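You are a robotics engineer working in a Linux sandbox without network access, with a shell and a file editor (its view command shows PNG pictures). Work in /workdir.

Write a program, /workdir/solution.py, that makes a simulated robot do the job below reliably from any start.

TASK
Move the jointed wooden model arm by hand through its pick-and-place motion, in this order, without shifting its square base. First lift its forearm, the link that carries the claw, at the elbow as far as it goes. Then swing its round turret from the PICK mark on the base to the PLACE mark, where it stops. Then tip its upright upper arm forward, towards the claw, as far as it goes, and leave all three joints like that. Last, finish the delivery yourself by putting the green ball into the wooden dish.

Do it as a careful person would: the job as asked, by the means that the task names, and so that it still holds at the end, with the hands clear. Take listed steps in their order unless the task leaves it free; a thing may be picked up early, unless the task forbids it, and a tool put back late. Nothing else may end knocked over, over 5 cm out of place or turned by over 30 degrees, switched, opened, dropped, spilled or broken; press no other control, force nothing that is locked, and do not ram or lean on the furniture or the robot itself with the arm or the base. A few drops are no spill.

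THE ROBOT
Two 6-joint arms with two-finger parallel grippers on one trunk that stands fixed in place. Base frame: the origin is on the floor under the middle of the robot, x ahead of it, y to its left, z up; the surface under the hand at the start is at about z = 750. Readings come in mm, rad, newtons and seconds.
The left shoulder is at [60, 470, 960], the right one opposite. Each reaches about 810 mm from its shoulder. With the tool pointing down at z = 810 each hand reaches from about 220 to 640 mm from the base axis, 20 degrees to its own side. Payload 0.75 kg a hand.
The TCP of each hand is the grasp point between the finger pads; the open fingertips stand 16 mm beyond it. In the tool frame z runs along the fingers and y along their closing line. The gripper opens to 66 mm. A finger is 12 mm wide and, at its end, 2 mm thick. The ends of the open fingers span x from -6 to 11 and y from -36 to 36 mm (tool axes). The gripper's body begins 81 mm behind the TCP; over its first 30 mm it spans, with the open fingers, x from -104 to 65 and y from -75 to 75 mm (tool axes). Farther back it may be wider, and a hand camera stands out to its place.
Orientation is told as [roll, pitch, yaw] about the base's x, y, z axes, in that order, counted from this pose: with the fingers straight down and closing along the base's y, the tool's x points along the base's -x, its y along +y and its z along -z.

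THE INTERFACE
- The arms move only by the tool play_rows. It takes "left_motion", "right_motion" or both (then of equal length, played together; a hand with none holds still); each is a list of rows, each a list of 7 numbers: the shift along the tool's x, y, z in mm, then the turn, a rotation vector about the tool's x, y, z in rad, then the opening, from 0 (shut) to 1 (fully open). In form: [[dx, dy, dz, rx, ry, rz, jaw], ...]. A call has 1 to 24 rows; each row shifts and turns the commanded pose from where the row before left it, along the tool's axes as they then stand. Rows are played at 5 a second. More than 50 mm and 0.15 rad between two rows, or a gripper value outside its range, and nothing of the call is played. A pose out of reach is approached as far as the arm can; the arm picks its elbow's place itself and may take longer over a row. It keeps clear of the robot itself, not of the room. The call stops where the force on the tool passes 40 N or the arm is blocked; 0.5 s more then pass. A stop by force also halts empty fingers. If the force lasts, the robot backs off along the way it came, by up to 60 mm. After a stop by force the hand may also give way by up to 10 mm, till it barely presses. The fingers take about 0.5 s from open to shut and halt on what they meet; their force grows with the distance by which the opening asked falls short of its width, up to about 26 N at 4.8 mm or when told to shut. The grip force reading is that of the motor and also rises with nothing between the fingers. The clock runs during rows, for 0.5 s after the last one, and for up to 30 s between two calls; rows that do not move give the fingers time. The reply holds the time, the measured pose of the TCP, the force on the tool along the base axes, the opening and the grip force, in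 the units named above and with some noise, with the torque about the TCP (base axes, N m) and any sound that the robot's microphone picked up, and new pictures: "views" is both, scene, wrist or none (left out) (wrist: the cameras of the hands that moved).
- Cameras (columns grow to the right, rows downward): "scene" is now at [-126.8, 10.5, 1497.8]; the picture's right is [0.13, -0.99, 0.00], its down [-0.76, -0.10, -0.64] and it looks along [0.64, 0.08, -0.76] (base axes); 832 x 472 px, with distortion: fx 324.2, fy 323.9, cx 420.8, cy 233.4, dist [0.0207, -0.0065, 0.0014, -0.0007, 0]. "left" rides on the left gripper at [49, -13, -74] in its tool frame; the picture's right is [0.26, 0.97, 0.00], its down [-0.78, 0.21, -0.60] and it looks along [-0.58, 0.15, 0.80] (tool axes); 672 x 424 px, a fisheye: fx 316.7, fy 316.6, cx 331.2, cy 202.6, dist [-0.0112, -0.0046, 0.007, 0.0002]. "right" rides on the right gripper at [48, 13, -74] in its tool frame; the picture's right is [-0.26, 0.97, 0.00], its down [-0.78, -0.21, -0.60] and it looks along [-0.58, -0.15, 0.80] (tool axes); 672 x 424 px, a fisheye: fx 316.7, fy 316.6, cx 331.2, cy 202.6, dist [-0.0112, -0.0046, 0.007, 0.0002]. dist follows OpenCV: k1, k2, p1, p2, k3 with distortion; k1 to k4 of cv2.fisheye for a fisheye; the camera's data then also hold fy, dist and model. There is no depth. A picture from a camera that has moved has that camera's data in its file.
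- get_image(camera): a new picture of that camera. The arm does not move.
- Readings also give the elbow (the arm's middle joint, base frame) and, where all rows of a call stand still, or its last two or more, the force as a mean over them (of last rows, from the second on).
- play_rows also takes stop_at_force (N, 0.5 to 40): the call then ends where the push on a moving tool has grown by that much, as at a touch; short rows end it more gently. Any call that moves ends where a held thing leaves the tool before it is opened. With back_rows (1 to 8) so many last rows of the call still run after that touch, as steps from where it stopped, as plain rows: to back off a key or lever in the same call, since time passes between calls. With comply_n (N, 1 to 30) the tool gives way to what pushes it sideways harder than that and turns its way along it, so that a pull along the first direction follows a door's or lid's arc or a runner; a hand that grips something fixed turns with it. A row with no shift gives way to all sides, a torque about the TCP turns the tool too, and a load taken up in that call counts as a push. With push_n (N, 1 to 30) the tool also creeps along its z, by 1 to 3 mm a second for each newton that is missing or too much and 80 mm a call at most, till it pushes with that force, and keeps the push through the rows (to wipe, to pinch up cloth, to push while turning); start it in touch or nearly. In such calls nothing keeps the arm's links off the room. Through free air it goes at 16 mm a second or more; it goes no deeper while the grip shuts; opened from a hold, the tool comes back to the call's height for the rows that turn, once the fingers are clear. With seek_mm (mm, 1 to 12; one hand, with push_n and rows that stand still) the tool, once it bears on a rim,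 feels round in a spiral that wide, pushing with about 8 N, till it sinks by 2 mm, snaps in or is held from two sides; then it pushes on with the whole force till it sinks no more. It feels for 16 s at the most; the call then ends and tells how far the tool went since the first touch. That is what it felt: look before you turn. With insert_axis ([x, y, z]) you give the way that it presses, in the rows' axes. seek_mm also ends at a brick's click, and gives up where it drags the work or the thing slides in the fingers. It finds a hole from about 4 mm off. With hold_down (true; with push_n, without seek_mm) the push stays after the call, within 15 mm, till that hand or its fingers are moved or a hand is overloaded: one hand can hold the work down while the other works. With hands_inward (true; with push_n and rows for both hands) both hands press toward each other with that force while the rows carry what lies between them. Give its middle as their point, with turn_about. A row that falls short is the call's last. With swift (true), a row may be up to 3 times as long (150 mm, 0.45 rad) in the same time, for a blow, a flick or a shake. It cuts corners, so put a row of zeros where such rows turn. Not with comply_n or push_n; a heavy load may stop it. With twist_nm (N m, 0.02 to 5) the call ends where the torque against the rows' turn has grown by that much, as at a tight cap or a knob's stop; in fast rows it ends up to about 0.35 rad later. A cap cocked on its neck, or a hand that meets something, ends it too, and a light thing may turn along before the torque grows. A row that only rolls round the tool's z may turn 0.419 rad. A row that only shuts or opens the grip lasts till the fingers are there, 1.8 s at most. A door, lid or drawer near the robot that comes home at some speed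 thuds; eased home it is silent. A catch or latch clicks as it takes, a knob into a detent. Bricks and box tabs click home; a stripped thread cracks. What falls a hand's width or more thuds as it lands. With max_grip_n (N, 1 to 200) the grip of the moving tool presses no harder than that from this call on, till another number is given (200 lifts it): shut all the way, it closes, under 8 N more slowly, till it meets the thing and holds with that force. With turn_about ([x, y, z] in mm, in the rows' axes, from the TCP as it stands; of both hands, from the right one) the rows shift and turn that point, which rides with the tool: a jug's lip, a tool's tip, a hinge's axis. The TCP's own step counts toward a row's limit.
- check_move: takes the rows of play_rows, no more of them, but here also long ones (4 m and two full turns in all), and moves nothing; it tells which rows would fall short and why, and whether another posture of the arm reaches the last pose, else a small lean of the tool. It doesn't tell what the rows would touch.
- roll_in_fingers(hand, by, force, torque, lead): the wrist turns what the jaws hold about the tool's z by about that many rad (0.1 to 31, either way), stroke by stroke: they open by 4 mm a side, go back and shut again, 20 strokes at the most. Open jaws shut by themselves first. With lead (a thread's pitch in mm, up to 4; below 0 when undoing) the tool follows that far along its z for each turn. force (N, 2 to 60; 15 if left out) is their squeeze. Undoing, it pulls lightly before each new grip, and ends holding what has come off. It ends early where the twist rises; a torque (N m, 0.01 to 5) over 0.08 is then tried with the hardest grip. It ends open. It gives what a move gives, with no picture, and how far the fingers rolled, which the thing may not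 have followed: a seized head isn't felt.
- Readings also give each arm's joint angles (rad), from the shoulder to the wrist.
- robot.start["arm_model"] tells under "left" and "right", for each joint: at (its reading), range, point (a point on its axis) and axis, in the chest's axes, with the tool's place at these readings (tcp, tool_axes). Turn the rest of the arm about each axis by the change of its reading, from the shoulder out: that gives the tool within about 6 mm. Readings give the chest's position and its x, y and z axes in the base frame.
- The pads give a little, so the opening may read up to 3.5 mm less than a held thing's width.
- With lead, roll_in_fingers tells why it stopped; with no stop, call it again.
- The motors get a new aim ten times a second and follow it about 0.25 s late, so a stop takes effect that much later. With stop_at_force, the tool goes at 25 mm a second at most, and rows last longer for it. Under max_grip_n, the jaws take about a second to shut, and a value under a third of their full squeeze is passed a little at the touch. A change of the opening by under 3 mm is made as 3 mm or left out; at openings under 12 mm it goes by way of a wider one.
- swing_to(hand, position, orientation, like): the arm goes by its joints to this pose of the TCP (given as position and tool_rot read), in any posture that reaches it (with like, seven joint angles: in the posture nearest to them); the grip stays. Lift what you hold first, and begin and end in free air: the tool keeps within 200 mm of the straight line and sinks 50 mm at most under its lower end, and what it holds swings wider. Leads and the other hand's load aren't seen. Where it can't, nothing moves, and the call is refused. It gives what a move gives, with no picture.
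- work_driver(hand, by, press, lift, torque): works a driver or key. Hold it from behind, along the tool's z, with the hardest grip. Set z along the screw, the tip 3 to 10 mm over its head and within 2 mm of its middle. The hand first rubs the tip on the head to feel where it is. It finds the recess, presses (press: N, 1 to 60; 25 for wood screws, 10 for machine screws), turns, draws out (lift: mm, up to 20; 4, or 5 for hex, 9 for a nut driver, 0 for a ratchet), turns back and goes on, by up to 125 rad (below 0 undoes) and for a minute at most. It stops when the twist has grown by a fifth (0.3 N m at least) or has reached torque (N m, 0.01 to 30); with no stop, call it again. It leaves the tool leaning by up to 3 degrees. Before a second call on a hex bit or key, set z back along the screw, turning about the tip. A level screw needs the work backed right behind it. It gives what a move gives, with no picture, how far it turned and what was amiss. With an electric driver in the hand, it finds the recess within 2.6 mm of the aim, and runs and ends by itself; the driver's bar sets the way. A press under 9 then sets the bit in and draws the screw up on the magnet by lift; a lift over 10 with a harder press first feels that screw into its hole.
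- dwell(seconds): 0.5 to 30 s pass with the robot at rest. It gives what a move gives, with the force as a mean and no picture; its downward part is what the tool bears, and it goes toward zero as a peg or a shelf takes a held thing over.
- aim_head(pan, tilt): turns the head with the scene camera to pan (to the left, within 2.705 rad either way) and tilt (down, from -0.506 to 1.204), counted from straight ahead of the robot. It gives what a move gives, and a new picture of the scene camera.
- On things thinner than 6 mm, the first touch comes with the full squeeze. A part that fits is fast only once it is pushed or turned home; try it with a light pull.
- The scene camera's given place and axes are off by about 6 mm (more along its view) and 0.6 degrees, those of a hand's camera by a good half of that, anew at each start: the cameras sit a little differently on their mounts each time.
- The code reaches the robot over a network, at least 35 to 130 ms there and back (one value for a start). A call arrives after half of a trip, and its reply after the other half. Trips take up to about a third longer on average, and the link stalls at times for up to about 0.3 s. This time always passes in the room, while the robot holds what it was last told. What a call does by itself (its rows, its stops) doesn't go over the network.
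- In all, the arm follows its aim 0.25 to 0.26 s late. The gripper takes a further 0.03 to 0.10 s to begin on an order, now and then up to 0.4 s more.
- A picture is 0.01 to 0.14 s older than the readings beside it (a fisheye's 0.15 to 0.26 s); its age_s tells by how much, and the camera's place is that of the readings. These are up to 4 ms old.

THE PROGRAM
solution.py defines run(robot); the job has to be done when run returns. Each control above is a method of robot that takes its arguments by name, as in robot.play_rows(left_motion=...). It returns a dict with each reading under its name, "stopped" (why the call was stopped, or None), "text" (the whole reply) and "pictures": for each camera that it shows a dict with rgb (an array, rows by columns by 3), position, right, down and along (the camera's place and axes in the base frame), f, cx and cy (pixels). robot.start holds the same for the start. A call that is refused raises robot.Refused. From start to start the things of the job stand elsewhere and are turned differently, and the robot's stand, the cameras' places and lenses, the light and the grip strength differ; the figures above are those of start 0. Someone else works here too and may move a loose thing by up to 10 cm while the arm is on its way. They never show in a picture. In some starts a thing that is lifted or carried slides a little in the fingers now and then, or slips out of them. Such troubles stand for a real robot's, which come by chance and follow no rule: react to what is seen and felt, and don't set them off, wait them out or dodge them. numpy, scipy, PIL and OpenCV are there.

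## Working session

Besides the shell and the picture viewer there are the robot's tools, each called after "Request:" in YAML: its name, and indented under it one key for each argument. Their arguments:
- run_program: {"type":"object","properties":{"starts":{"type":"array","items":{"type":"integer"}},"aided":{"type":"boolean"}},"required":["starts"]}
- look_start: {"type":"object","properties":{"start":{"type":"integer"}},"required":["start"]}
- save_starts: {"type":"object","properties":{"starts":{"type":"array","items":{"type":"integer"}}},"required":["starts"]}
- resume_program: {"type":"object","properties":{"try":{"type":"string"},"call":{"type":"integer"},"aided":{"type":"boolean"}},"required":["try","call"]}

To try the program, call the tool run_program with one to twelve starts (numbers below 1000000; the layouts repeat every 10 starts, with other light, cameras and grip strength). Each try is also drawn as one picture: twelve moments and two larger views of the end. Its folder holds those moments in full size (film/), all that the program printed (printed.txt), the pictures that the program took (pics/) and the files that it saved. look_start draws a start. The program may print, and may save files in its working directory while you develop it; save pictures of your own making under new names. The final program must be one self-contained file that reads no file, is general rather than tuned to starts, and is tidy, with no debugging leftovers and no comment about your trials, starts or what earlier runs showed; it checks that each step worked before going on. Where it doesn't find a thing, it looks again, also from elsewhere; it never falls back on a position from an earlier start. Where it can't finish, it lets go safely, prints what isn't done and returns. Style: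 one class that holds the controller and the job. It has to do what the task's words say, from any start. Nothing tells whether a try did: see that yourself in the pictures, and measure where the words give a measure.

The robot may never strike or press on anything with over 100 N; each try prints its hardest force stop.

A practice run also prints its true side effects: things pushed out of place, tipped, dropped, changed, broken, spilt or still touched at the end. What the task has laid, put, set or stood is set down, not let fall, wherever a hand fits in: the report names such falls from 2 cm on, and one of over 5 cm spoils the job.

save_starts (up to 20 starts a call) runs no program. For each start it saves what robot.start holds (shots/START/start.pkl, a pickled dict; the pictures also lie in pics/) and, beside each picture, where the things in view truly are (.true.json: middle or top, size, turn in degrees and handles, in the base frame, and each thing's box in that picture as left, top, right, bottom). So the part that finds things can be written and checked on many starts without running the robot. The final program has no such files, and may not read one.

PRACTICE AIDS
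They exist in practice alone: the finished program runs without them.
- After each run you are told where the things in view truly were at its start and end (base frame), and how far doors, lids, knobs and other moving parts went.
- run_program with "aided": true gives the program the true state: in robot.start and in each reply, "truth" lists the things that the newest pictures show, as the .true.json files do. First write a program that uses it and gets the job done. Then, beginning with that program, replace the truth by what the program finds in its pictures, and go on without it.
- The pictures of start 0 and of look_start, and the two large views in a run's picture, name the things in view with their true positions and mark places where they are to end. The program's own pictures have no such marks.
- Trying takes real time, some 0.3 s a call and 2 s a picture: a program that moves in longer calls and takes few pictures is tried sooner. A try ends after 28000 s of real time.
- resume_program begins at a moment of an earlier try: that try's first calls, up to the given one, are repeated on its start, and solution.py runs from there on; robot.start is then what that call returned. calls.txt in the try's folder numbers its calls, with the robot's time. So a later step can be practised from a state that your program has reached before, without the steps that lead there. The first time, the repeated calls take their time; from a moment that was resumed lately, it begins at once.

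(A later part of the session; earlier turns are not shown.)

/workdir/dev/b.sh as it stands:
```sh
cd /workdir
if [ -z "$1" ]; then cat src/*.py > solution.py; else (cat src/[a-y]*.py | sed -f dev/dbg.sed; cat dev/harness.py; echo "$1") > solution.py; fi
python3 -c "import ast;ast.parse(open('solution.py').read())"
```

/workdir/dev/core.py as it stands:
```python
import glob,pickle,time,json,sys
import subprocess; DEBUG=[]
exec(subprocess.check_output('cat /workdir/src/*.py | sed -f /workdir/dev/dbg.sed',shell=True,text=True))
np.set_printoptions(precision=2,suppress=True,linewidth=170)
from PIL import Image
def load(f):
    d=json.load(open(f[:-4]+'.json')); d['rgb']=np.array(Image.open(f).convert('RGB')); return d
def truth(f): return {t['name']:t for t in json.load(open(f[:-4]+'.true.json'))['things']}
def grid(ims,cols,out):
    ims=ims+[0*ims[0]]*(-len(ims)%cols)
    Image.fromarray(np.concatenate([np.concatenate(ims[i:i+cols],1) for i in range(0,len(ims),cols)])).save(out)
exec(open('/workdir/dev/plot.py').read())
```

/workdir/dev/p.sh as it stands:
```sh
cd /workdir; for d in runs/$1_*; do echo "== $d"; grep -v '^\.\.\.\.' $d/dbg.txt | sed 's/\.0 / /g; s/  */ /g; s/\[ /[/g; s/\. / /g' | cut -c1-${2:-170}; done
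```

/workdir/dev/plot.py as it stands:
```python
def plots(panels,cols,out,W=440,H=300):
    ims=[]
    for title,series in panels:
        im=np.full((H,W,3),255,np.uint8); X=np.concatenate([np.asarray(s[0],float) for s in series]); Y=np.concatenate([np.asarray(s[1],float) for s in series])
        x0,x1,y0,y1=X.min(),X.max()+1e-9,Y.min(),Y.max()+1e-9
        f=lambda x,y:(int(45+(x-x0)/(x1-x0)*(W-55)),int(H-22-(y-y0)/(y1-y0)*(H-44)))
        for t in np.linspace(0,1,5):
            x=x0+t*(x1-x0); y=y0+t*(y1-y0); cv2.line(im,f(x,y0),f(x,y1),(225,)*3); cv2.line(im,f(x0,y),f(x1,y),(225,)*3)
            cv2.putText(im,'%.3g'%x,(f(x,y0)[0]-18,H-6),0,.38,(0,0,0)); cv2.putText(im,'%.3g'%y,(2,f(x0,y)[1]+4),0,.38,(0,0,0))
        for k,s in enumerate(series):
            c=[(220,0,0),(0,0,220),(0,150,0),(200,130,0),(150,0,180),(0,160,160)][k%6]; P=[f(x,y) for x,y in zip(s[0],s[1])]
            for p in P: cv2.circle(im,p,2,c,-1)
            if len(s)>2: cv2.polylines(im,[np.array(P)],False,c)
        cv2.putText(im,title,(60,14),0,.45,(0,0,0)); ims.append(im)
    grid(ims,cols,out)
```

Request:
run_program:
  starts: [50,51,52,53,54,55,56,57,58,59]

```text
start 50: the program ran to its end; ended at 257 s after 141 calls; force stops 0; side effects: none; picture: runs/025_start50/film.png
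truly, at the start (base frame, mm): wooden forearm middle [593.0, 46.0, 946.0], turned to 21.9 degrees (shut 0.0, open 50.0); wooden turret middle [590.0, 163.0, 791.0], turned to 0.0 degrees (shut 0.0, open 90.0); wooden upper arm middle [590.0, 155.0, 884.0], turned to 25.0 degrees (shut 0.0, open 25.0); green ball middle [577.0, -131.0, 766.0], turned 47.0 degrees; wooden dish top [436.0, -261.0, 754.0], turned 152.0 degrees; upper wing nut middle [573.0, 150.0, 939.0], turned to -0.0 degrees (shut 0.0, open -180.0); blue claw tab middle [575.0, 2.0, 952.0], turned to -6.0 degrees (shut -6.0, open 16.0); lower wing nut middle [567.0, 160.0, 830.0], turned to 0.0 degrees (shut 0.0, open -180.0); lamp shade middle [576.0, -254.0, 1127.0], turned to -0.0 degrees (shut 0.0, open -35.0); wooden dish middle [436.0, -261.0, 765.0], turned 152.0 degrees; wooden arm middle [590.0, 160.0, 762.0], turned -90.0 degrees; green ball seat middle [550.0, -80.0, 752.0], turned -90.0 degrees; kitchen scale tare button middle [599.0, 388.0, 769.0], slid to -0.0 (shut 0.0, open 2.0)
truly, at the end (base frame, mm): wooden forearm middle [430.0, 163.0, 936.0], turned to 48.2 degrees (shut 0.0, open 50.0); wooden turret middle [591.0, 162.0, 791.0], turned to 90.0 degrees (shut 0.0, open 90.0); wooden upper arm middle [561.0, 162.0, 878.0], turned to 0.7 degrees (shut 0.0, open 25.0); green ball middle [429.0, -263.0, 770.0], turned 43.0 degrees; wooden dish top [436.0, -261.0, 754.0], turned 152.0 degrees; upper wing nut middle [534.0, 180.0, 926.0], turned to -0.0 degrees (shut 0.0, open -180.0); blue claw tab middle [387.0, 182.0, 943.0], turned to -6.0 degrees (shut -6.0, open 16.0); lower wing nut middle [588.0, 185.0, 830.0], turned to -0.0 degrees (shut 0.0, open -180.0); wooden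 arm middle [588.0, 162.0, 762.0], turned -91.0 degrees; kitchen scale tare button middle [599.0, 388.0, 769.0], slid to -0.0 (shut 0.0, open 2.0); pencil middle [710.0, 320.0, 754.0], turned -10.0 degrees; kitchen scale middle [680.0, 450.0, 759.0], turned -85.0 degrees; lamp shade middle [576.0, -254.0, 1127.0], turned to -0.0 degrees (shut 0.0, open -35.0); wooden dish middle [436.0, -261.0, 765.0], turned 152.0 degrees; yellow ball middle [650.0, -80.0, 770.0], turned -90.0 degrees; green ball seat middle [550.0, -80.0, 752.0], turned -90.0 degrees
truly, parts that move: wooden forearm turns from 0 (shut) to 50 (open) degrees: 21.9 at the start, 20.5 to 50 on the way, 48.2 at the end; wooden turret turns from 0 (shut) to 90 (open) degrees: 0 at the start, 0 to 90 on the way, 90 at the end; wooden upper arm turns from 0 (shut) to 25 (open) degrees: 25 at the start, -0 to 25 on the way, 0.7 at the end; upper wing nut turns from 0 (shut) to -180 (open) degrees: -0 at the start, -0 to -0 on the way, -0 at the end; blue claw tab turns from -6 (shut) to 16 (open) degrees: -6 at the start, -6 to -6 on the way, -6 at the end; lower wing nut turns from 0 (shut) to -180 (open) degrees: 0 at the start, 0 to 0 on the way, -0 at the end; lamp shade turns from 0 (shut) to -35 (open) degrees: -0 at the start, -0 to -0 on the way, -0 at the end; kitchen scale tare button slides from 0 (shut) to 2 (open) mm: -0 at the start, -0 to -0 on the way, -0 at the end
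Done: the three joints stand at their stops and the ball lies in the dish.

start 51: the program ran to its end; ended at 206 s after 114 calls; force stops 0; side effects: none; picture: runs/025_start51/film.png
truly, at the start (base frame, mm): wooden forearm middle [593.0, -4.0, 946.0], turned to 21.9 degrees (shut 0.0, open 50.0); wooden turret middle [590.0, 113.0, 791.0], turned to 0.0 degrees (shut 0.0, open 90.0); wooden upper arm middle [590.0, 105.0, 884.0], turned to 25.0 degrees (shut 0.0, open 25.0); green ball middle [545.0, -239.0, 766.0], turned 172.0 degrees; wooden dish top [340.0, -179.0, 754.0], turned -176.0 degrees; blue claw tab middle [575.0, -48.0, 952.0], turned to -6.0 degrees (shut -6.0, open 16.0); upper wing nut middle [573.0, 100.0, 939.0], turned to -0.0 degrees (shut 0.0, open -180.0); wooden dish middle [340.0, -179.0, 765.0], turned -176.0 degrees; lamp shade middle [576.0, -304.0, 1127.0], turned to -0.0 degrees (shut 0.0, open -35.0); lower wing nut middle [567.0, 110.0, 830.0], turned to 0.0 degrees (shut 0.0, open -180.0); green ball seat middle [550.0, -130.0, 752.0], turned -90.0 degrees
truly, at the end (base frame, mm): wooden forearm middle [433.0, 106.0, 939.0], turned to 50.0 degrees (shut 0.0, open 50.0); wooden turret middle [593.0, 109.0, 791.0], turned to 89.7 degrees (shut 0.0, open 90.0); wooden upper arm middle [563.0, 109.0, 878.0], turned to 0.7 degrees (shut 0.0, open 25.0); green ball middle [332.0, -181.0, 770.0], turned -165.0 degrees; wooden dish top [340.0, -179.0, 754.0], turned -176.0 degrees; upper wing nut middle [536.0, 126.0, 926.0], turned to -0.0 degrees (shut 0.0, open -180.0); blue claw tab middle [389.0, 124.0, 948.0], turned to -6.0 degrees (shut -6.0, open 16.0); lower wing nut middle [590.0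, 133.0, 830.0], turned to -0.0 degrees (shut 0.0, open -180.0); wooden arm middle [590.0, 109.0, 762.0], turned -90.0 degrees; kitchen scale tare button middle [599.0, 338.0, 769.0], slid to -0.0 (shut 0.0, open 2.0); pencil middle [710.0, 270.0, 754.0], turned -10.0 degrees; lamp shade middle [576.0, -304.0, 1127.0], turned to -0.0 degrees (shut 0.0, open -35.0); kitchen scale middle [680.0, 400.0, 759.0], turned -85.0 degrees; wooden dish middle [340.0, -179.0, 765.0], turned -176.0 degrees; yellow ball middle [650.0, -130.0, 770.0], turned -90.0 degrees; green ball seat middle [550.0, -130.0, 752.0], turned -90.0 degrees
truly, parts that move: wooden forearm turns from 0 (shut) to 50 (open) degrees: 21.9 at the start, 20.6 to 50 on the way, 50 at the end; wooden turret turns from 0 (shut) to 90 (open) degrees: 0 at the start, 0 to 90 on the way, 89.7 at the end; wooden upper arm turns from 0 (shut) to 25 (open) degrees: 25 at the start, 0.3 to 25 on the way, 0.7 at the end; blue claw tab turns from -6 (shut) to 16 (open) degrees: -6 at the start, -6 to -6 on the way, -6 at the end; upper wing nut turns from 0 (shut) to -180 (open) degrees: -0 at the start, -0 to -0 on the way, -0 at the end; lamp shade turns from 0 (shut) to -35 (open) degrees: -0 at the start, -0 to -0 on the way, -0 at the end; lower wing nut turns from 0 (shut) to -180 (open) degrees: 0 at the start, 0 to 0 on the way, -0 at the end; kitchen scale tare button slides from 0 (shut) to 2 (open) mm: -0 at the start, -0 to -0 on the way, -0 at the end
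Done: the three joints stand at their stops and the ball lies in the dish.

start 52: the program ran to its end; ended at 214 s after 112 calls; force stops 0; side effects: none; picture: runs/025_start52/film.png
truly, at the start (base frame, mm): wooden forearm middle [593.0, 96.0, 946.0], turned to 21.9 degrees (shut 0.0, open 50.0); wooden turret middle [590.0, 213.0, 791.0], turned to 0.0 degrees (shut 0.0, open 90.0); wooden upper arm middle [590.0, 205.0, 884.0], turned to 25.0 degrees (shut 0.0, open 25.0); green ball middle [568.0, -74.0, 766.0], turned 162.0 degrees; wooden dish top [485.0, -181.0, 754.0], turned 50.0 degrees; upper wing nut middle [573.0, 200.0, 939.0], turned to -0.0 degrees (shut 0.0, open -180.0); blue claw tab middle [575.0, 52.0, 952.0], turned to -6.0 degrees (shut -6.0, open 16.0); lamp shade middle [576.0, -204.0, 1127.0], turned to -0.0 degrees (shut 0.0, open -35.0); lower wing nut middle [567.0, 210.0, 830.0], turned to 0.0 degrees (shut 0.0, open -180.0); wooden dish middle [485.0, -181.0, 765.0], turned 50.0 degrees; wooden arm middle [590.0, 210.0, 762.0], turned -90.0 degrees; green ball seat middle [550.0, -30.0, 752.0], turned -90.0 degrees
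truly, at the end (base frame, mm): wooden forearm middle [432.0, 207.0, 938.0], turned to 50.0 degrees (shut 0.0, open 50.0); wooden turret middle [593.0, 210.0, 791.0], turned to 89.8 degrees (shut 0.0, open 90.0); wooden upper arm middle [563.0, 210.0, 877.0], turned to 0.3 degrees (shut 0.0, open 25.0); green ball middle [483.0, -180.0, 770.0], turned 159.0 degrees; wooden dish top [485.0, -181.0, 754.0], turned 50.0 degrees; upper wing nut middle [535.0, 227.0, 925.0], turned to -0.0 degrees (shut 0.0, open -180.0); blue claw tab middle [389.0, 224.0, 946.0], turned to -6.0 degrees (shut -6.0, open 16.0); lower wing nut middle [590.0, 233.0, 830.0], turned to -0.0 degrees (shut 0.0, open -180.0); wooden arm middle [590.0, 210.0, 762.0], turned -90.0 degrees; kitchen scale tare button middle [599.0, 438.0, 769.0], slid to -0.0 (shut 0.0, open 2.0); pencil middle [710.0, 370.0, 754.0], turned -10.0 degrees; kitchen scale middle [680.0, 500.0, 759.0], turned -85.0 degrees; lamp shade middle [576.0, -204.0, 1127.0], turned to -0.0 degrees (shut 0.0, open -35.0); wooden dish middle [485.0, -181.0, 765.0], turned 50.0 degrees; yellow ball middle [650.0, -30.0, 770.0], turned -90.0 degrees; green ball seat middle [550.0, -30.0, 752.0], turned -90.0 degrees
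truly, parts that move: wooden forearm turns from 0 (shut) to 50 (open) degrees: 21.9 at the start, 20.3 to 50 on the way, 50 at the end; wooden turret turns from 0 (shut) to 90 (open) degrees: 0 at the start, 0 to 90 on the way, 89.8 at the end; wooden upper arm turns from 0 (shut) to 25 (open) degrees: 25 at the start, -0 to 25 on the way, 0.3 at the end; upper wing nut turns from 0 (shut) to -180 (open) degrees: -0 at the start, -0 to -0 on the way, -0 at the end; blue claw tab turns from -6 (shut) to 16 (open) degrees: -6 at the start, -6 to -6 on the way, -6 at the end; lamp shade turns from 0 (shut) to -35 (open) degrees: -0 at the start, -0 to -0 on the way, -0 at the end; lower wing nut turns from 0 (shut) to -180 (open) degrees: 0 at the start, 0 to 0 on the way, -0 at the end; kitchen scale tare button slides from 0 (shut) to 2 (open) mm: -0 at the start, -0 to -0 on the way, -0 at the end
Done: the three joints stand at their stops and the ball lies in the dish.

start 53: the program ran to its end; ended at 218 s after 117 calls; force stops 0; side effects: none; picture: runs/025_start53/film.png
truly, at the start (base frame, mm): wooden forearm middle [593.0, -4.0, 946.0], turned to 21.9 degrees (shut 0.0, open 50.0); wooden turret middle [590.0, 113.0, 791.0], turned to 0.0 degrees (shut 0.0, open 90.0); wooden upper arm middle [590.0, 105.0, 884.0], turned to 25.0 degrees (shut 0.0, open 25.0); green ball middle [562.0, -44.0, 766.0], turned 119.0 degrees; wooden dish top [381.0, -174.0, 754.0], turned 91.0 degrees; blue claw tab middle [575.0, -48.0, 952.0], turned to -6.0 degrees (shut -6.0, open 16.0); upper wing nut middle [573.0, 100.0, 939.0], turned to -0.0 degrees (shut 0.0, open -180.0); wooden dish middle [381.0, -174.0, 765.0], turned 91.0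 degrees; lamp shade middle [576.0, -304.0, 1127.0], turned to -0.0 degrees (shut 0.0, open -35.0); green ball seat middle [550.0, -130.0, 752.0], turned -90.0 degrees
truly, at the end (base frame, mm): wooden forearm middle [430.0, 108.0, 939.0], turned to 50.0 degrees (shut 0.0, open 50.0); wooden turret middle [591.0, 109.0, 791.0], turned to 89.5 degrees (shut 0.0, open 90.0); wooden upper arm middle [561.0, 109.0, 878.0], turned to 0.5 degrees (shut 0.0, open 25.0); green ball middle [376.0, -175.0, 770.0], turned 122.0 degrees; wooden dish top [381.0, -174.0, 754.0], turned 91.0 degrees; upper wing nut middle [534.0, 126.0, 925.0], turned to 0.0 degrees (shut 0.0, open -180.0); blue claw tab middle [387.0, 126.0, 947.0], turned to -6.0 degrees (shut -6.0, open 16.0); lower wing nut middle [588.0, 132.0, 830.0], turned to 0.0 degrees (shut 0.0, open -180.0); wooden arm middle [588.0, 109.0, 762.0], turned -91.0 degrees; kitchen scale tare button middle [599.0, 338.0, 769.0], slid to -0.0 (shut 0.0, open 2.0); pencil middle [710.0, 270.0, 754.0], turned -10.0 degrees; lamp shade middle [576.0, -304.0, 1127.0], turned to -0.0 degrees (shut 0.0, open -35.0); kitchen scale middle [680.0, 400.0, 759.0], turned -85.0 degrees; wooden dish middle [381.0, -174.0, 765.0], turned 91.0 degrees; yellow ball middle [650.0, -130.0, 770.0], turned -90.0 degrees; green ball seat middle [550.0, -130.0, 752.0], turned -90.0 degrees
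truly, parts that move: wooden forearm turns from 0 (shut) to 50 (open) degrees: 21.9 at the start, 21.2 to 50 on the way, 50 at the end; wooden turret turns from 0 (shut) to 90 (open) degrees: 0 at the start, 0 to 90 on the way, 89.5 at the end; wooden upper arm turns from 0 (shut) to 25 (open) degrees: 25 at the start, 0.2 to 25 on the way, 0.5 at the end; blue claw tab turns from -6 (shut) to 16 (open) degrees: -6 at the start, -6 to -6 on the way, -6 at the end; upper wing nut turns from 0 (shut) to -180 (open) degrees: -0 at the start, -0 to -0 on the way, 0 at the end; lamp shade turns from 0 (shut) to -35 (open) degrees: -0 at the start, -0 to -0 on the way, -0 at the end; lower wing nut turns from 0 (shut) to -180 (open) degrees: 0 at the start, 0 to 0 on the way, 0 at the end; kitchen scale tare button slides from 0 (shut) to 2 (open) mm: -0 at the start, -0 to -0 on the way, -0 at the end
Done: the three joints stand at their stops and the ball lies in the dish.

start 54: the program ran to its end; ended at 213 s after 112 calls; force stops 0; side effects: none; picture: runs/025_start54/film.png
truly, at the start (base frame, mm): wooden forearm middle [543.0, 46.0, 946.0], turned to 21.9 degrees (shut 0.0, open 50.0); wooden turret middle [540.0, 163.0, 791.0], turned to 0.0 degrees (shut 0.0, open 90.0); wooden upper arm middle [540.0, 155.0, 884.0], turned to 25.0 degrees (shut 0.0, open 25.0); green ball middle [536.0, -43.0, 766.0], turned 37.0 degrees; wooden dish top [415.0, -101.0, 754.0], turned 56.0 degrees; upper wing nut middle [523.0, 150.0, 939.0], turned to -0.0 degrees (shut 0.0, open -180.0); blue claw tab middle [525.0, 3.0, 952.0], turned to -6.0 degrees (shut -6.0, open 16.0); lamp shade middle [526.0, -254.0, 1127.0], turned to -0.0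 degrees (shut 0.0, open -35.0); lower wing nut middle [517.0, 160.0, 830.0], turned to 0.0 degrees (shut 0.0, open -180.0); wooden dish middle [415.0, -101.0, 765.0], turned 56.0 degrees; wooden arm middle [540.0, 160.0, 762.0], turned -90.0 degrees; green ball seat middle [500.0, -80.0, 752.0], turned -90.0 degrees; kitchen scale tare button middle [549.0, 388.0, 769.0], slid to -0.0 (shut 0.0, open 2.0); lamp arm middle [693.0, -159.0, 1189.0], turned to -0.0 degrees (shut 0.0, open 30.0); yellow ball middle [600.0, -80.0, 770.0], turned -90.0 degrees
truly, at the end (base frame, mm): wooden forearm middle [380.0, 158.0, 937.0], turned to 49.8 degrees (shut 0.0, open 50.0); wooden turret middle [542.0, 159.0, 791.0], turned to 90.0 degrees (shut 0.0, open 90.0); wooden upper arm middle [511.0, 159.0, 877.0], turned to 0.0 degrees (shut 0.0, open 25.0); green ball middle [408.0, -103.0, 770.0], turned 42.0 degrees; wooden dish top [415.0, -101.0, 754.0], turned 56.0 degrees; upper wing nut middle [484.0, 177.0, 925.0], turned to 0.0 degrees (shut 0.0, open -180.0); blue claw tab middle [337.0, 176.0, 945.0], turned to -6.0 degrees (shut -6.0, open 16.0); lower wing nut middle [539.0, 182.0, 830.0], turned to -0.0 degrees (shut 0.0, open -180.0); wooden arm middle [539.0, 159.0, 762.0], turned -91.0 degrees; kitchen scale tare button middle [549.0, 388.0, 769.0], slid to -0.0 (shut 0.0, open 2.0); lamp shade middle [526.0, -254.0, 1127.0], turned to -0.0 degrees (shut 0.0, open -35.0); pencil middle [660.0, 320.0, 754.0], turned -10.0 degrees; kitchen scale middle [630.0, 450.0, 759.0], turned -85.0 degrees; wooden dish middle [415.0, -101.0, 765.0], turned 56.0 degrees; yellow ball middle [600.0, -80.0, 770.0], turned -90.0 degrees; green ball seat middle [500.0, -80.0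, 752.0], turned -90.0 degrees
truly, parts that move: wooden forearm turns from 0 (shut) to 50 (open) degrees: 21.9 at the start, 21.8 to 50 on the way, 49.8 at the end; wooden turret turns from 0 (shut) to 90 (open) degrees: 0 at the start, 0 to 90 on the way, 90 at the end; wooden upper arm turns from 0 (shut) to 25 (open) degrees: 25 at the start, -0 to 25 on the way, 0 at the end; upper wing nut turns from 0 (shut) to -180 (open) degrees: -0 at the start, -0 to -0 on the way, 0 at the end; blue claw tab turns from -6 (shut) to 16 (open) degrees: -6 at the start, -6 to -6 on the way, -6 at the end; lamp shade turns from 0 (shut) to -35 (open) degrees: -0 at the start, -0 to -0 on the way, -0 at the end; lower wing nut turns from 0 (shut) to -180 (open) degrees: 0 at the start, 0 to 0 on the way, -0 at the end; kitchen scale tare button slides from 0 (shut) to 2 (open) mm: -0 at the start, -0 to -0 on the way, -0 at the end
Done: the three joints stand at their stops and the ball lies in the dish.

start 55: the program ran to its end; ended at 216 s after 120 calls; force stops 0; side effects: none; picture: runs/025_start55/film.png
truly, at the start (base frame, mm): wooden forearm middle [543.0, 46.0, 946.0], turned to 21.9 degrees (shut 0.0, open 50.0); wooden turret middle [540.0, 163.0, 791.0], turned to 0.0 degrees (shut 0.0, open 90.0); wooden upper arm middle [540.0, 155.0, 884.0], turned to 25.0 degrees (shut 0.0, open 25.0); green ball middle [516.0, -140.0, 766.0], turned -137.0 degrees; wooden dish top [371.0, -205.0, 754.0], turned -47.0 degrees; upper wing nut middle [523.0, 150.0, 939.0], turned to -0.0 degrees (shut 0.0, open -180.0); blue claw tab middle [525.0, 3.0, 952.0], turned to -6.0 degrees (shut -6.0, open 16.0); lamp shade middle [526.0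, -254.0, 1127.0], turned to -0.0 degrees (shut 0.0, open -35.0); lower wing nut middle [517.0, 160.0, 830.0], turned to 0.0 degrees (shut 0.0, open -180.0); wooden dish middle [371.0, -205.0, 765.0], turned -47.0 degrees; wooden arm middle [540.0, 160.0, 762.0], turned -90.0 degrees; green ball seat middle [500.0, -80.0, 752.0], turned -90.0 degrees; lamp arm middle [693.0, -159.0, 1189.0], turned to -0.0 degrees (shut 0.0, open 30.0); yellow ball middle [600.0, -80.0, 770.0], turned -90.0 degrees
truly, at the end (base frame, mm): wooden forearm middle [382.0, 155.0, 937.0], turned to 50.0 degrees (shut 0.0, open 50.0); wooden turret middle [543.0, 160.0, 791.0], turned to 89.3 degrees (shut 0.0, open 90.0); wooden upper arm middle [513.0, 159.0, 877.0], turned to 0.1 degrees (shut 0.0, open 25.0); green ball middle [363.0, -210.0, 770.0], turned -133.0 degrees; wooden dish top [371.0, -205.0, 754.0], turned -47.0 degrees; upper wing nut middle [485.0, 176.0, 925.0], turned to 0.0 degrees (shut 0.0, open -180.0); blue claw tab middle [338.0, 172.0, 946.0], turned to -6.0 degrees (shut -6.0, open 16.0); lower wing nut middle [540.0, 183.0, 830.0], turned to 0.0 degrees (shut 0.0, open -180.0); wooden arm middle [540.0, 160.0, 762.0], turned -90.0 degrees; kitchen scale tare button middle [549.0, 388.0, 769.0], slid to -0.0 (shut 0.0, open 2.0); lamp shade middle [526.0, -254.0, 1127.0], turned to -0.0 degrees (shut 0.0, open -35.0); pencil middle [660.0, 320.0, 754.0], turned -10.0 degrees; kitchen scale middle [630.0, 450.0, 759.0], turned -85.0 degrees; wooden dish middle [371.0, -205.0, 765.0], turned -47.0 degrees; yellow ball middle [600.0, -80.0, 770.0], turned -90.0 degrees; green ball seat middle [500.0, -80.0, 752.0], turned -90.0 degrees
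truly, parts that move: wooden forearm turns from 0 (shut) to 50 (open) degrees: 21.9 at the start, 21.2 to 50 on the way, 50 at the end; wooden turret turns from 0 (shut) to 90 (open) degrees: 0 at the start, 0 to 90 on the way, 89.3 at the end; wooden upper arm turns from 0 (shut) to 25 (open) degrees: 25 at the start, -0 to 25 on the way, 0.1 at the end; upper wing nut turns from 0 (shut) to -180 (open) degrees: -0 at the start, -0 to -0 on the way, 0 at the end; blue claw tab turns from -6 (shut) to 16 (open) degrees: -6 at the start, -6 to -6 on the way, -6 at the end; lamp shade turns from 0 (shut) to -35 (open) degrees: -0 at the start, -0 to -0 on the way, -0 at the end; lower wing nut turns from 0 (shut) to -180 (open) degrees: 0 at the start, 0 to 0 on the way, 0 at the end; lamp arm turns from 0 (shut) to 30 (open) degrees: -0 at the start, -0 to -0 on the way, -0 at the end
Done: the three joints stand at their stops and the ball lies in the dish.

start 56: the program ran to its end; ended at 221 s after 121 calls; force stops 0; side effects: none; picture: runs/025_start56/film.png
truly, at the start (base frame, mm): wooden forearm middle [493.0, 96.0, 946.0], turned to 21.9 degrees (shut 0.0, open 50.0); wooden turret middle [490.0, 213.0, 791.0], turned to 0.0 degrees (shut 0.0, open 90.0); wooden upper arm middle [490.0, 205.0, 884.0], turned to 25.0 degrees (shut 0.0, open 25.0); green ball middle [453.0, 35.0, 766.0], turned 103.0 degrees; wooden dish top [332.0, -77.0, 754.0], turned -70.0 degrees; upper wing nut middle [473.0, 200.0, 939.0], turned to -0.0 degrees (shut 0.0, open -180.0); blue claw tab middle [475.0, 52.0, 952.0], turned to -6.0 degrees (shut -6.0, open 16.0); lamp shade middle [476.0, -204.0, 1127.0], turned to -0.0 degrees (shut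 0.0, open -35.0); lower wing nut middle [467.0, 210.0, 830.0], turned to 0.0 degrees (shut 0.0, open -180.0); wooden dish middle [332.0, -77.0, 765.0], turned -70.0 degrees; green ball seat middle [450.0, -30.0, 752.0], turned -90.0 degrees; wooden arm middle [490.0, 210.0, 762.0], turned -90.0 degrees; lamp arm middle [643.0, -109.0, 1189.0], turned to -0.0 degrees (shut 0.0, open 30.0); kitchen scale tare button middle [499.0, 438.0, 769.0], slid to -0.0 (shut 0.0, open 2.0); yellow ball middle [550.0, -30.0, 770.0], turned -90.0 degrees; yellow ball seat middle [550.0, -30.0, 752.0], turned -70.0 degrees
truly, at the end (base frame, mm): wooden forearm middle [330.0, 211.0, 937.0], turned to 50.0 degrees (shut 0.0, open 50.0); wooden turret middle [491.0, 211.0, 791.0], turned to 89.8 degrees (shut 0.0, open 90.0); wooden upper arm middle [461.0, 211.0, 877.0], turned to 0.0 degrees (shut 0.0, open 25.0); green ball middle [324.0, -82.0, 770.0], turned 106.0 degrees; wooden dish top [332.0, -77.0, 754.0], turned -70.0 degrees; upper wing nut middle [433.0, 229.0, 925.0], turned to -0.0 degrees (shut 0.0, open -180.0); blue claw tab middle [287.0, 229.0, 945.0], turned to -6.0 degrees (shut -6.0, open 16.0); lower wing nut middle [489.0, 234.0, 830.0], turned to -0.0 degrees (shut 0.0, open -180.0); lamp shade middle [476.0, -204.0, 1127.0], turned to -0.0 degrees (shut 0.0, open -35.0); kitchen scale tare button middle [499.0, 438.0, 769.0], slid to -0.0 (shut 0.0, open 2.0); wooden arm middle [488.0, 211.0, 762.0], turned -91.0 degrees; pencil middle [610.0, 370.0, 754.0], turned -10.0 degrees; kitchen scale middle [580.0, 500.0, 759.0], turned -85.0 degrees; wooden dish middle [332.0, -77.0, 765.0], turned -70.0 degrees; yellow ball middle [550.0, -30.0, 770.0],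 turned -90.0 degrees; green ball seat middle [450.0, -30.0, 752.0], turned -90.0 degrees
truly, parts that move: wooden forearm turns from 0 (shut) to 50 (open) degrees: 21.9 at the start, 21.9 to 50 on the way, 50 at the end; wooden turret turns from 0 (shut) to 90 (open) degrees: 0 at the start, 0 to 90 on the way, 89.8 at the end; wooden upper arm turns from 0 (shut) to 25 (open) degrees: 25 at the start, 0 to 25 on the way, 0 at the end; upper wing nut turns from 0 (shut) to -180 (open) degrees: -0 at the start, -0 to -0 on the way, -0 at the end; blue claw tab turns from -6 (shut) to 16 (open) degrees: -6 at the start, -6 to -6 on the way, -6 at the end; lamp shade turns from 0 (shut) to -35 (open) degrees: -0 at the start, -0 to -0 on the way, -0 at the end; lower wing nut turns from 0 (shut) to -180 (open) degrees: 0 at the start, 0 to 0 on the way, -0 at the end; lamp arm turns from 0 (shut) to 30 (open) degrees: -0 at the start, -0 to -0 on the way, -0 at the end
Done: the three joints stand at their stops and the ball lies in the dish.

start 57: the program ran to its end; ended at 218 s after 117 calls; force stops 0; side effects: none; picture: runs/025_start57/film.png
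truly, at the start (base frame, mm): wooden forearm middle [543.0, -4.0, 946.0], turned to 21.9 degrees (shut 0.0, open 50.0); wooden turret middle [540.0, 113.0, 791.0], turned to 0.0 degrees (shut 0.0, open 90.0); wooden upper arm middle [540.0, 105.0, 884.0], turned to 25.0 degrees (shut 0.0, open 25.0); green ball middle [486.0, -44.0, 766.0], turned -72.0 degrees; wooden dish top [309.0, -212.0, 754.0], turned -51.0 degrees; upper wing nut middle [523.0, 100.0, 939.0], turned to -0.0 degrees (shut 0.0, open -180.0); blue claw tab middle [525.0, -48.0, 952.0], turned to -6.0 degrees (shut -6.0, open 16.0); lamp shade middle [526.0, -304.0, 1127.0], turned to -0.0 degrees (shut 0.0, open -35.0); lower wing nut middle [517.0, 110.0, 830.0], turned to 0.0 degrees (shut 0.0, open -180.0); wooden dish middle [309.0, -212.0, 765.0], turned -51.0 degrees; wooden arm middle [540.0, 110.0, 762.0], turned -90.0 degrees; green ball seat middle [500.0, -130.0, 752.0], turned -90.0 degrees; kitchen scale tare button middle [549.0, 338.0, 769.0], slid to -0.0 (shut 0.0, open 2.0); lamp arm middle [693.0, -209.0, 1189.0], turned to -0.0 degrees (shut 0.0, open 30.0)
truly, at the end (base frame, mm): wooden forearm middle [382.0, 107.0, 937.0], turned to 49.9 degrees (shut 0.0, open 50.0); wooden turret middle [543.0, 110.0, 791.0], turned to 89.8 degrees (shut 0.0, open 90.0); wooden upper arm middle [513.0, 110.0, 877.0], turned to 0.0 degrees (shut 0.0, open 25.0); green ball middle [304.0, -216.0, 770.0], turned -71.0 degrees; wooden dish top [309.0, -212.0, 754.0], turned -51.0 degrees; upper wing nut middle [485.0, 127.0, 925.0], turned to -0.0 degrees (shut 0.0, open -180.0); blue claw tab middle [338.0, 124.0, 945.0], turned to -6.0 degrees (shut -6.0, open 16.0); lower wing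 nut middle [540.0, 133.0, 830.0], turned to -0.0 degrees (shut 0.0, open -180.0); wooden arm middle [540.0, 110.0, 762.0], turned -90.0 degrees; kitchen scale tare button middle [549.0, 338.0, 769.0], slid to -0.0 (shut 0.0, open 2.0); lamp shade middle [526.0, -304.0, 1127.0], turned to -0.0 degrees (shut 0.0, open -35.0); pencil middle [660.0, 270.0, 754.0], turned -10.0 degrees; wooden dish middle [309.0, -212.0, 765.0], turned -51.0 degrees; kitchen scale middle [630.0, 400.0, 759.0], turned -85.0 degrees; yellow ball middle [600.0, -130.0, 770.0], turned -90.0 degrees; green ball seat middle [500.0, -130.0, 752.0], turned -90.0 degrees
truly, parts that move: wooden forearm turns from 0 (shut) to 50 (open) degrees: 21.9 at the start, 21.9 to 50 on the way, 49.9 at the end; wooden turret turns from 0 (shut) to 90 (open) degrees: 0 at the start, 0 to 89.8 on the way, 89.8 at the end; wooden upper arm turns from 0 (shut) to 25 (open) degrees: 25 at the start, -0 to 25 on the way, 0 at the end; upper wing nut turns from 0 (shut) to -180 (open) degrees: -0 at the start, -0 to -0 on the way, -0 at the end; blue claw tab turns from -6 (shut) to 16 (open) degrees: -6 at the start, -6 to -6 on the way, -6 at the end; lamp shade turns from 0 (shut) to -35 (open) degrees: -0 at the start, -0 to -0 on the way, -0 at the end; lower wing nut turns from 0 (shut) to -180 (open) degrees: 0 at the start, 0 to 0 on the way, -0 at the end; kitchen scale tare button slides from 0 (shut) to 2 (open) mm: -0 at the start, -0 to -0 on the way, -0 at the end
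Done: the three joints stand at their stops and the ball lies in the dish.

start 58: the program ran to its end; ended at 203 s after 112 calls; force stops 0; side effects: none; picture: runs/025_start58/film.png
truly, at the start (base frame, mm): wooden forearm middle [543.0, 46.0, 946.0], turned to 21.9 degrees (shut 0.0, open 50.0); wooden turret middle [540.0, 163.0, 791.0], turned to 0.0 degrees (shut 0.0, open 90.0); wooden upper arm middle [540.0, 155.0, 884.0], turned to 25.0 degrees (shut 0.0, open 25.0); green ball middle [531.0, -119.0, 766.0], turned 95.0 degrees; wooden dish top [392.0, -130.0, 754.0], turned 10.0 degrees; blue claw tab middle [525.0, 3.0, 952.0], turned to -6.0 degrees (shut -6.0, open 16.0); upper wing nut middle [523.0, 150.0, 939.0], turned to -0.0 degrees (shut 0.0, open -180.0); lamp shade middle [526.0, -254.0, 1127.0], turned to -0.0 degrees (shut 0.0, open -35.0); wooden dish middle [392.0, -130.0, 765.0], turned 10.0 degrees; lower wing nut middle [517.0, 160.0, 830.0], turned to 0.0 degrees (shut 0.0, open -180.0); green ball seat middle [500.0, -80.0, 752.0], turned -90.0 degrees; lamp arm middle [693.0, -159.0, 1189.0], turned to -0.0 degrees (shut 0.0, open 30.0); wooden arm middle [540.0, 160.0, 762.0], turned -90.0 degrees; yellow ball middle [600.0, -80.0, 770.0], turned -90.0 degrees
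truly, at the end (base frame, mm): wooden forearm middle [380.0, 158.0, 936.0], turned to 49.4 degrees (shut 0.0, open 50.0); wooden turret middle [542.0, 160.0, 791.0], turned to 90.0 degrees (shut 0.0, open 90.0); wooden upper arm middle [511.0, 160.0, 877.0], turned to 0.0 degrees (shut 0.0, open 25.0); green ball middle [384.0, -132.0, 770.0], turned 104.0 degrees; wooden dish top [392.0, -130.0, 754.0], turned 10.0 degrees; upper wing nut middle [484.0, 177.0, 925.0], turned to -0.0 degrees (shut 0.0, open -180.0); blue claw tab middle [337.0, 176.0, 944.0], turned to -6.0 degrees (shut -6.0, open 16.0); lower wing nut middle [539.0, 183.0, 830.0], turned to -0.0 degrees (shut 0.0, open -180.0); wooden arm middle [539.0, 160.0, 762.0], turned -91.0 degrees; kitchen scale tare button middle [549.0, 388.0, 769.0], slid to -0.0 (shut 0.0, open 2.0); lamp shade middle [526.0, -254.0, 1127.0], turned to -0.0 degrees (shut 0.0, open -35.0); pencil middle [660.0, 320.0, 754.0], turned -10.0 degrees; kitchen scale middle [630.0, 450.0, 759.0], turned -85.0 degrees; wooden dish middle [392.0, -130.0, 765.0], turned 10.0 degrees; yellow ball middle [600.0, -80.0, 770.0], turned -90.0 degrees; green ball seat middle [500.0, -80.0, 752.0], turned -90.0 degrees
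truly, parts that move: wooden forearm turns from 0 (shut) to 50 (open) degrees: 21.9 at the start, 21.9 to 50 on the way, 49.4 at the end; wooden turret turns from 0 (shut) to 90 (open) degrees: 0 at the start, 0 to 90 on the way, 90 at the end; wooden upper arm turns from 0 (shut) to 25 (open) degrees: 25 at the start, -0 to 25 on the way, 0 at the end; blue claw tab turns from -6 (shut) to 16 (open) degrees: -6 at the start, -6 to -6 on the way, -6 at the end; upper wing nut turns from 0 (shut) to -180 (open) degrees: -0 at the start, -0 to -0 on the way, -0 at the end; lamp shade turns from 0 (shut) to -35 (open) degrees: -0 at the start, -0 to -0 on the way, -0 at the end; lower wing nut turns from 0 (shut) to -180 (open) degrees: 0 at the start, 0 to 0 on the way, -0 at the end; lamp arm turns from 0 (shut) to 30 (open) degrees: -0 at the start, -0 to -0 on the way, -0 at the end
Done: the three joints stand at their stops and the ball lies in the dish.

start 59: the simulator could not run this start; take another
```

```bash
cd /workdir; cp solution.py dev/final_v1.py; sh dev/b.sh "def run(robot): Dev(robot).run()"; cat dev/h7.py
```

```text
exec(open('/workdir/dev/core.py').read())
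def rd(d): return pose(d['left_position'],Rotation.from_euler('xyz',d['left_tool_rot']).as_matrix()@FINGERS_DOWN)
src=open('/workdir/dev/harness.py').read(); exec(src[src.index('def tr2'):src.index('class Dev')])
arm,log=pickle.load(open(f'runs/{sys.argv[1]}/log.pkl','rb')); last=None
a0,a1=float(sys.argv[2]),float(sys.argv[3])
I=lambda v:np.round(v*1000).astype(int).tolist()
for i,(c,a,r,cmd) in enumerate(log):
    if 'left_position' not in r: continue
    q=solve(arm,rd(r),np.array(r['left_joint angles'])[MOVING])
    if a0<=r['time']<=a1: print(i,c[:5],len(a.get('left_motion',[])),r['time'],np.round(forward(arm,q+arm.offsets)[:3,3],1).tolist(),'dq',I(q-last),'lag',I(solve(arm,cmd,q)-q),r['left_finger_gap'],tr2(r))
    last=q
```

Request:
run_program:
  starts: [50]
  aided: true

```text
start 50: the program ran to its end; ended at 223 s after 122 calls; force stops 0; side effects: none; picture: runs/026_start50/film.png
truly, at the start (base frame, mm): wooden forearm middle [593.0, 46.0, 946.0], turned to 21.9 degrees (shut 0.0, open 50.0); wooden turret middle [590.0, 163.0, 791.0], turned to 0.0 degrees (shut 0.0, open 90.0); wooden upper arm middle [590.0, 155.0, 884.0], turned to 25.0 degrees (shut 0.0, open 25.0); green ball middle [577.0, -131.0, 766.0], turned 47.0 degrees; wooden dish top [436.0, -261.0, 754.0], turned 152.0 degrees; upper wing nut middle [573.0, 150.0, 939.0], turned to -0.0 degrees (shut 0.0, open -180.0); blue claw tab middle [575.0, 2.0, 952.0], turned to -6.0 degrees (shut -6.0, open 16.0); lower wing nut middle [567.0, 160.0, 830.0], turned to 0.0 degrees (shut 0.0, open -180.0); lamp shade middle [576.0, -254.0, 1127.0], turned to -0.0 degrees (shut 0.0, open -35.0); wooden dish middle [436.0, -261.0, 765.0], turned 152.0 degrees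; wooden arm middle [590.0, 160.0, 762.0], turned -90.0 degrees; green ball seat middle [550.0, -80.0, 752.0], turned -90.0 degrees; kitchen scale tare button middle [599.0, 388.0, 769.0], slid to -0.0 (shut 0.0, open 2.0)
truly, at the end (base frame, mm): wooden forearm middle [432.0, 154.0, 937.0], turned to 50.0 degrees (shut 0.0, open 50.0); wooden turret middle [593.0, 160.0, 791.0], turned to 88.9 degrees (shut 0.0, open 90.0); wooden upper arm middle [563.0, 159.0, 877.0], turned to 0.0 degrees (shut 0.0, open 25.0); green ball middle [428.0, -266.0, 770.0], turned 42.0 degrees; wooden dish top [436.0, -261.0, 754.0], turned 152.0 degrees; upper wing nut middle [535.0, 176.0, 925.0], turned to -0.0 degrees (shut 0.0, open -180.0); blue claw tab middle [388.0, 171.0, 945.0], turned to -6.0 degrees (shut -6.0, open 16.0); lower wing nut middle [590.0, 183.0, 830.0], turned to -0.0 degrees (shut 0.0, open -180.0); wooden arm middle [590.0, 160.0, 762.0], turned -90.0 degrees; kitchen scale tare button middle [599.0, 388.0, 769.0], slid to -0.0 (shut 0.0, open 2.0); pencil middle [710.0, 320.0, 754.0], turned -10.0 degrees; kitchen scale middle [680.0, 450.0, 759.0], turned -85.0 degrees; lamp shade middle [576.0, -254.0, 1127.0], turned to -0.0 degrees (shut 0.0, open -35.0); wooden dish middle [436.0, -261.0, 765.0], turned 152.0 degrees; yellow ball middle [650.0, -80.0, 770.0], turned -90.0 degrees; green ball seat middle [550.0, -80.0, 752.0], turned -90.0 degrees
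truly, parts that move: wooden forearm turns from 0 (shut) to 50 (open) degrees: 21.9 at the start, 21.4 to 50 on the way, 50 at the end; wooden turret turns from 0 (shut) to 90 (open) degrees: 0 at the start, 0 to 89.4 on the way, 88.9 at the end; wooden upper arm turns from 0 (shut) to 25 (open) degrees: 25 at the start, -0 to 25 on the way, 0 at the end; upper wing nut turns from 0 (shut) to -180 (open) degrees: -0 at the start, -0 to -0 on the way, -0 at the end; blue claw tab turns from -6 (shut) to 16 (open) degrees: -6 at the start, -6 to -6 on the way, -6 at the end; lower wing nut turns from 0 (shut) to -180 (open) degrees: 0 at the start, 0 to 0 on the way, -0 at the end; lamp shade turns from 0 (shut) to -35 (open) degrees: -0 at the start, -0 to -0 on the way, -0 at the end; kitchen scale tare button slides from 0 (shut) to 2 (open) mm: -0 at the start, -0 to -0 on the way, -0 at the end
AGAIN 22
```

```bash
cd /workdir; sh dev/p.sh 026 200 | head -8
```

```text
== runs/026_start50
survey [589.6 152 749.6 -90.2 1 5.2 22.3] [-1.4 -0.4 0.3 5.3 -0.4 1.4] [6.5 1.1 -3.7] [4.3 1.6 -3.4] [2.4 -0.8 -3.8]
pinch [1.7 -0.2 -1 ] 14.1 [1 5.2 22.3] joint 2 [589.4 151.6 749.4 -90.2 0.1 4.7 49.4] <0.4 5 50.0|590,160 -90.0> t 89.5
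pinch [1.8 -1.2 1.6] 14.6 [0.1 4.7 49.4] joint 0 [588.9 152.8 749.5 -90.2 88.1 4.9 49 ] <89.4 5 49.7|590,160 -90.0> t 133.1
pinch [2.8 -2.3 -0.4] 13.4 [88.1 4.9 49 ] joint 1 [588.5 152.2 748.8 -90.2 88 30.3 49.9] <88.9 30 50.0|590,160 -90.0> t 169.8
 17 g head [559.5 -122.3 766.3] 0.95/1.00/128 0.36/0.38/48
 17 w head [420 -253.5 770.5] 0.97/0.96/96 0.61/0.30/30
 18 g hand [583 -131.4 759.2] 0.94/0.99/127 0.42/0.26/30
```

```bash
cd /workdir; sh dev/p.sh 026 200 | tail -n +9; awk '{printf "%s:%s ", $2, substr($4,1,1)}' runs/025_start50/calls.txt | sed 's/\.[0-9]:/:/g'; echo; ls runs/025_start50/pics | grep png | tr '\n' ' '; python3 - <<'E'
exec(open('/workdir/dev/core.py').read())
fs=sorted(glob.glob('runs/025_start50/pics/*left.png'))[-8:]
ims=[cv2.resize(load(f)['rgb'],None,fx=.45,fy=.45,interpolation=cv2.INTER_AREA) for f in fs]
ims+=[cv2.resize(pickle.load(open(f'runs/026_start50/p{n}.pkl','rb'))['data']['rgb'],ims[0].shape[1::-1],interpolation=cv2.INTER_AREA) for n in (22,24,25)]
grid(ims,4,'view/m.png')
E
```

```text
 19 g hand [581 -131.9 759.7] 0.93/0.93/115 0.43/0.10/13
 20 g hand [581.1 -131.9 761.7] 0.91/0.95/124 0.37/0.14/13
 21 g hand [579.5 -132.7 763.8] 0.91/0.79/106 0.30/0.28/15
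 22 w hand None 0.62/0.57/33 0.43/0.36/20
AGAIN 22
 23 w head None 0.55/0.63/63 0.48/0.24/24
 24 w hand [435.5 -262.9 764.8] 0.65/1.00/24 0.42/0.27/15
 25 w hand [435.1 -263.6 768.5] 0.76/0.67/33 0.41/0.35/21
 26 g head [415.7 -259.1 766.5] 0.95/0.84/104 0.36/0.37/47
 26 w head [419.9 -253.3 770.4] 0.83/0.93/93 0.61/0.32/32
Done: the three joints stand at their stops and the ball lies in the dish.
1:p 2:p 3:s 5:d 5:g 6:p 8:p 9:s 11:d 11:g 11:g 15:s 16:p 17:d 17:g 21:p 22:d 22:g 27:p 28:d 28:g 31:p 33:d 33:g 38:p 44:p 48:p 49:d 49:g 51:p 52:d 52:g 55:p 56:d 56:g 61:p 63:p 64:p 66:p 67:p 72:p 72:p 74:p 76:p 82:p 84:p 85:d 85:g 88:p 89:d 89:g 95:p 101:p 102:p 104:p 105:p 107:p 113:p 118:p 119:p 120:p 123:p 126:p 128:d 128:g 131:p 133:d 133:g 140:p 142:p 143:p 144:p 146:p 147:p 148:p 154:p 155:p 157:p 158:p 159:p 162:p 166:p 168:d 168:g 171:p 172:d 172:g 177:p 179:p 180:p 182:p 183:p 184:p 187:p 188:p 189:p 190:p 193:p 197:p 199:d 199:g 202:p 203:d 203:g 204:g 207:p 211:p 212:d 212:g 214:p 215:d 215:g 216:p 218:p 220:d 220:g 221:p 222:d 223:g 224:p 226:p 231:p 233:d 233:g 233:g 236:p 237:d 237:g 240:p 242:d 242:g 244:p 245:p 247:p 249:p 250:p 252:p 253:p 255:p 256:s 256:g 
000_left.png 000_right.png 000_scene.png 006_left.png 012_right.png 013_scene.png 018_left.png 022_left.png 026_left.png 029_left.png 037_left.png 040_left.png 044_left.png 061_left.png 065_left.png 084_left.png 087_left.png 107_left.png 110_left.png 127_left.png 130_left.png 131_scene.png 135_right.png 139_right.png 143_right.png 146_right.png 152_right.png 153_scene.png 156_right.png 159_right.png 170_scene.png 
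```

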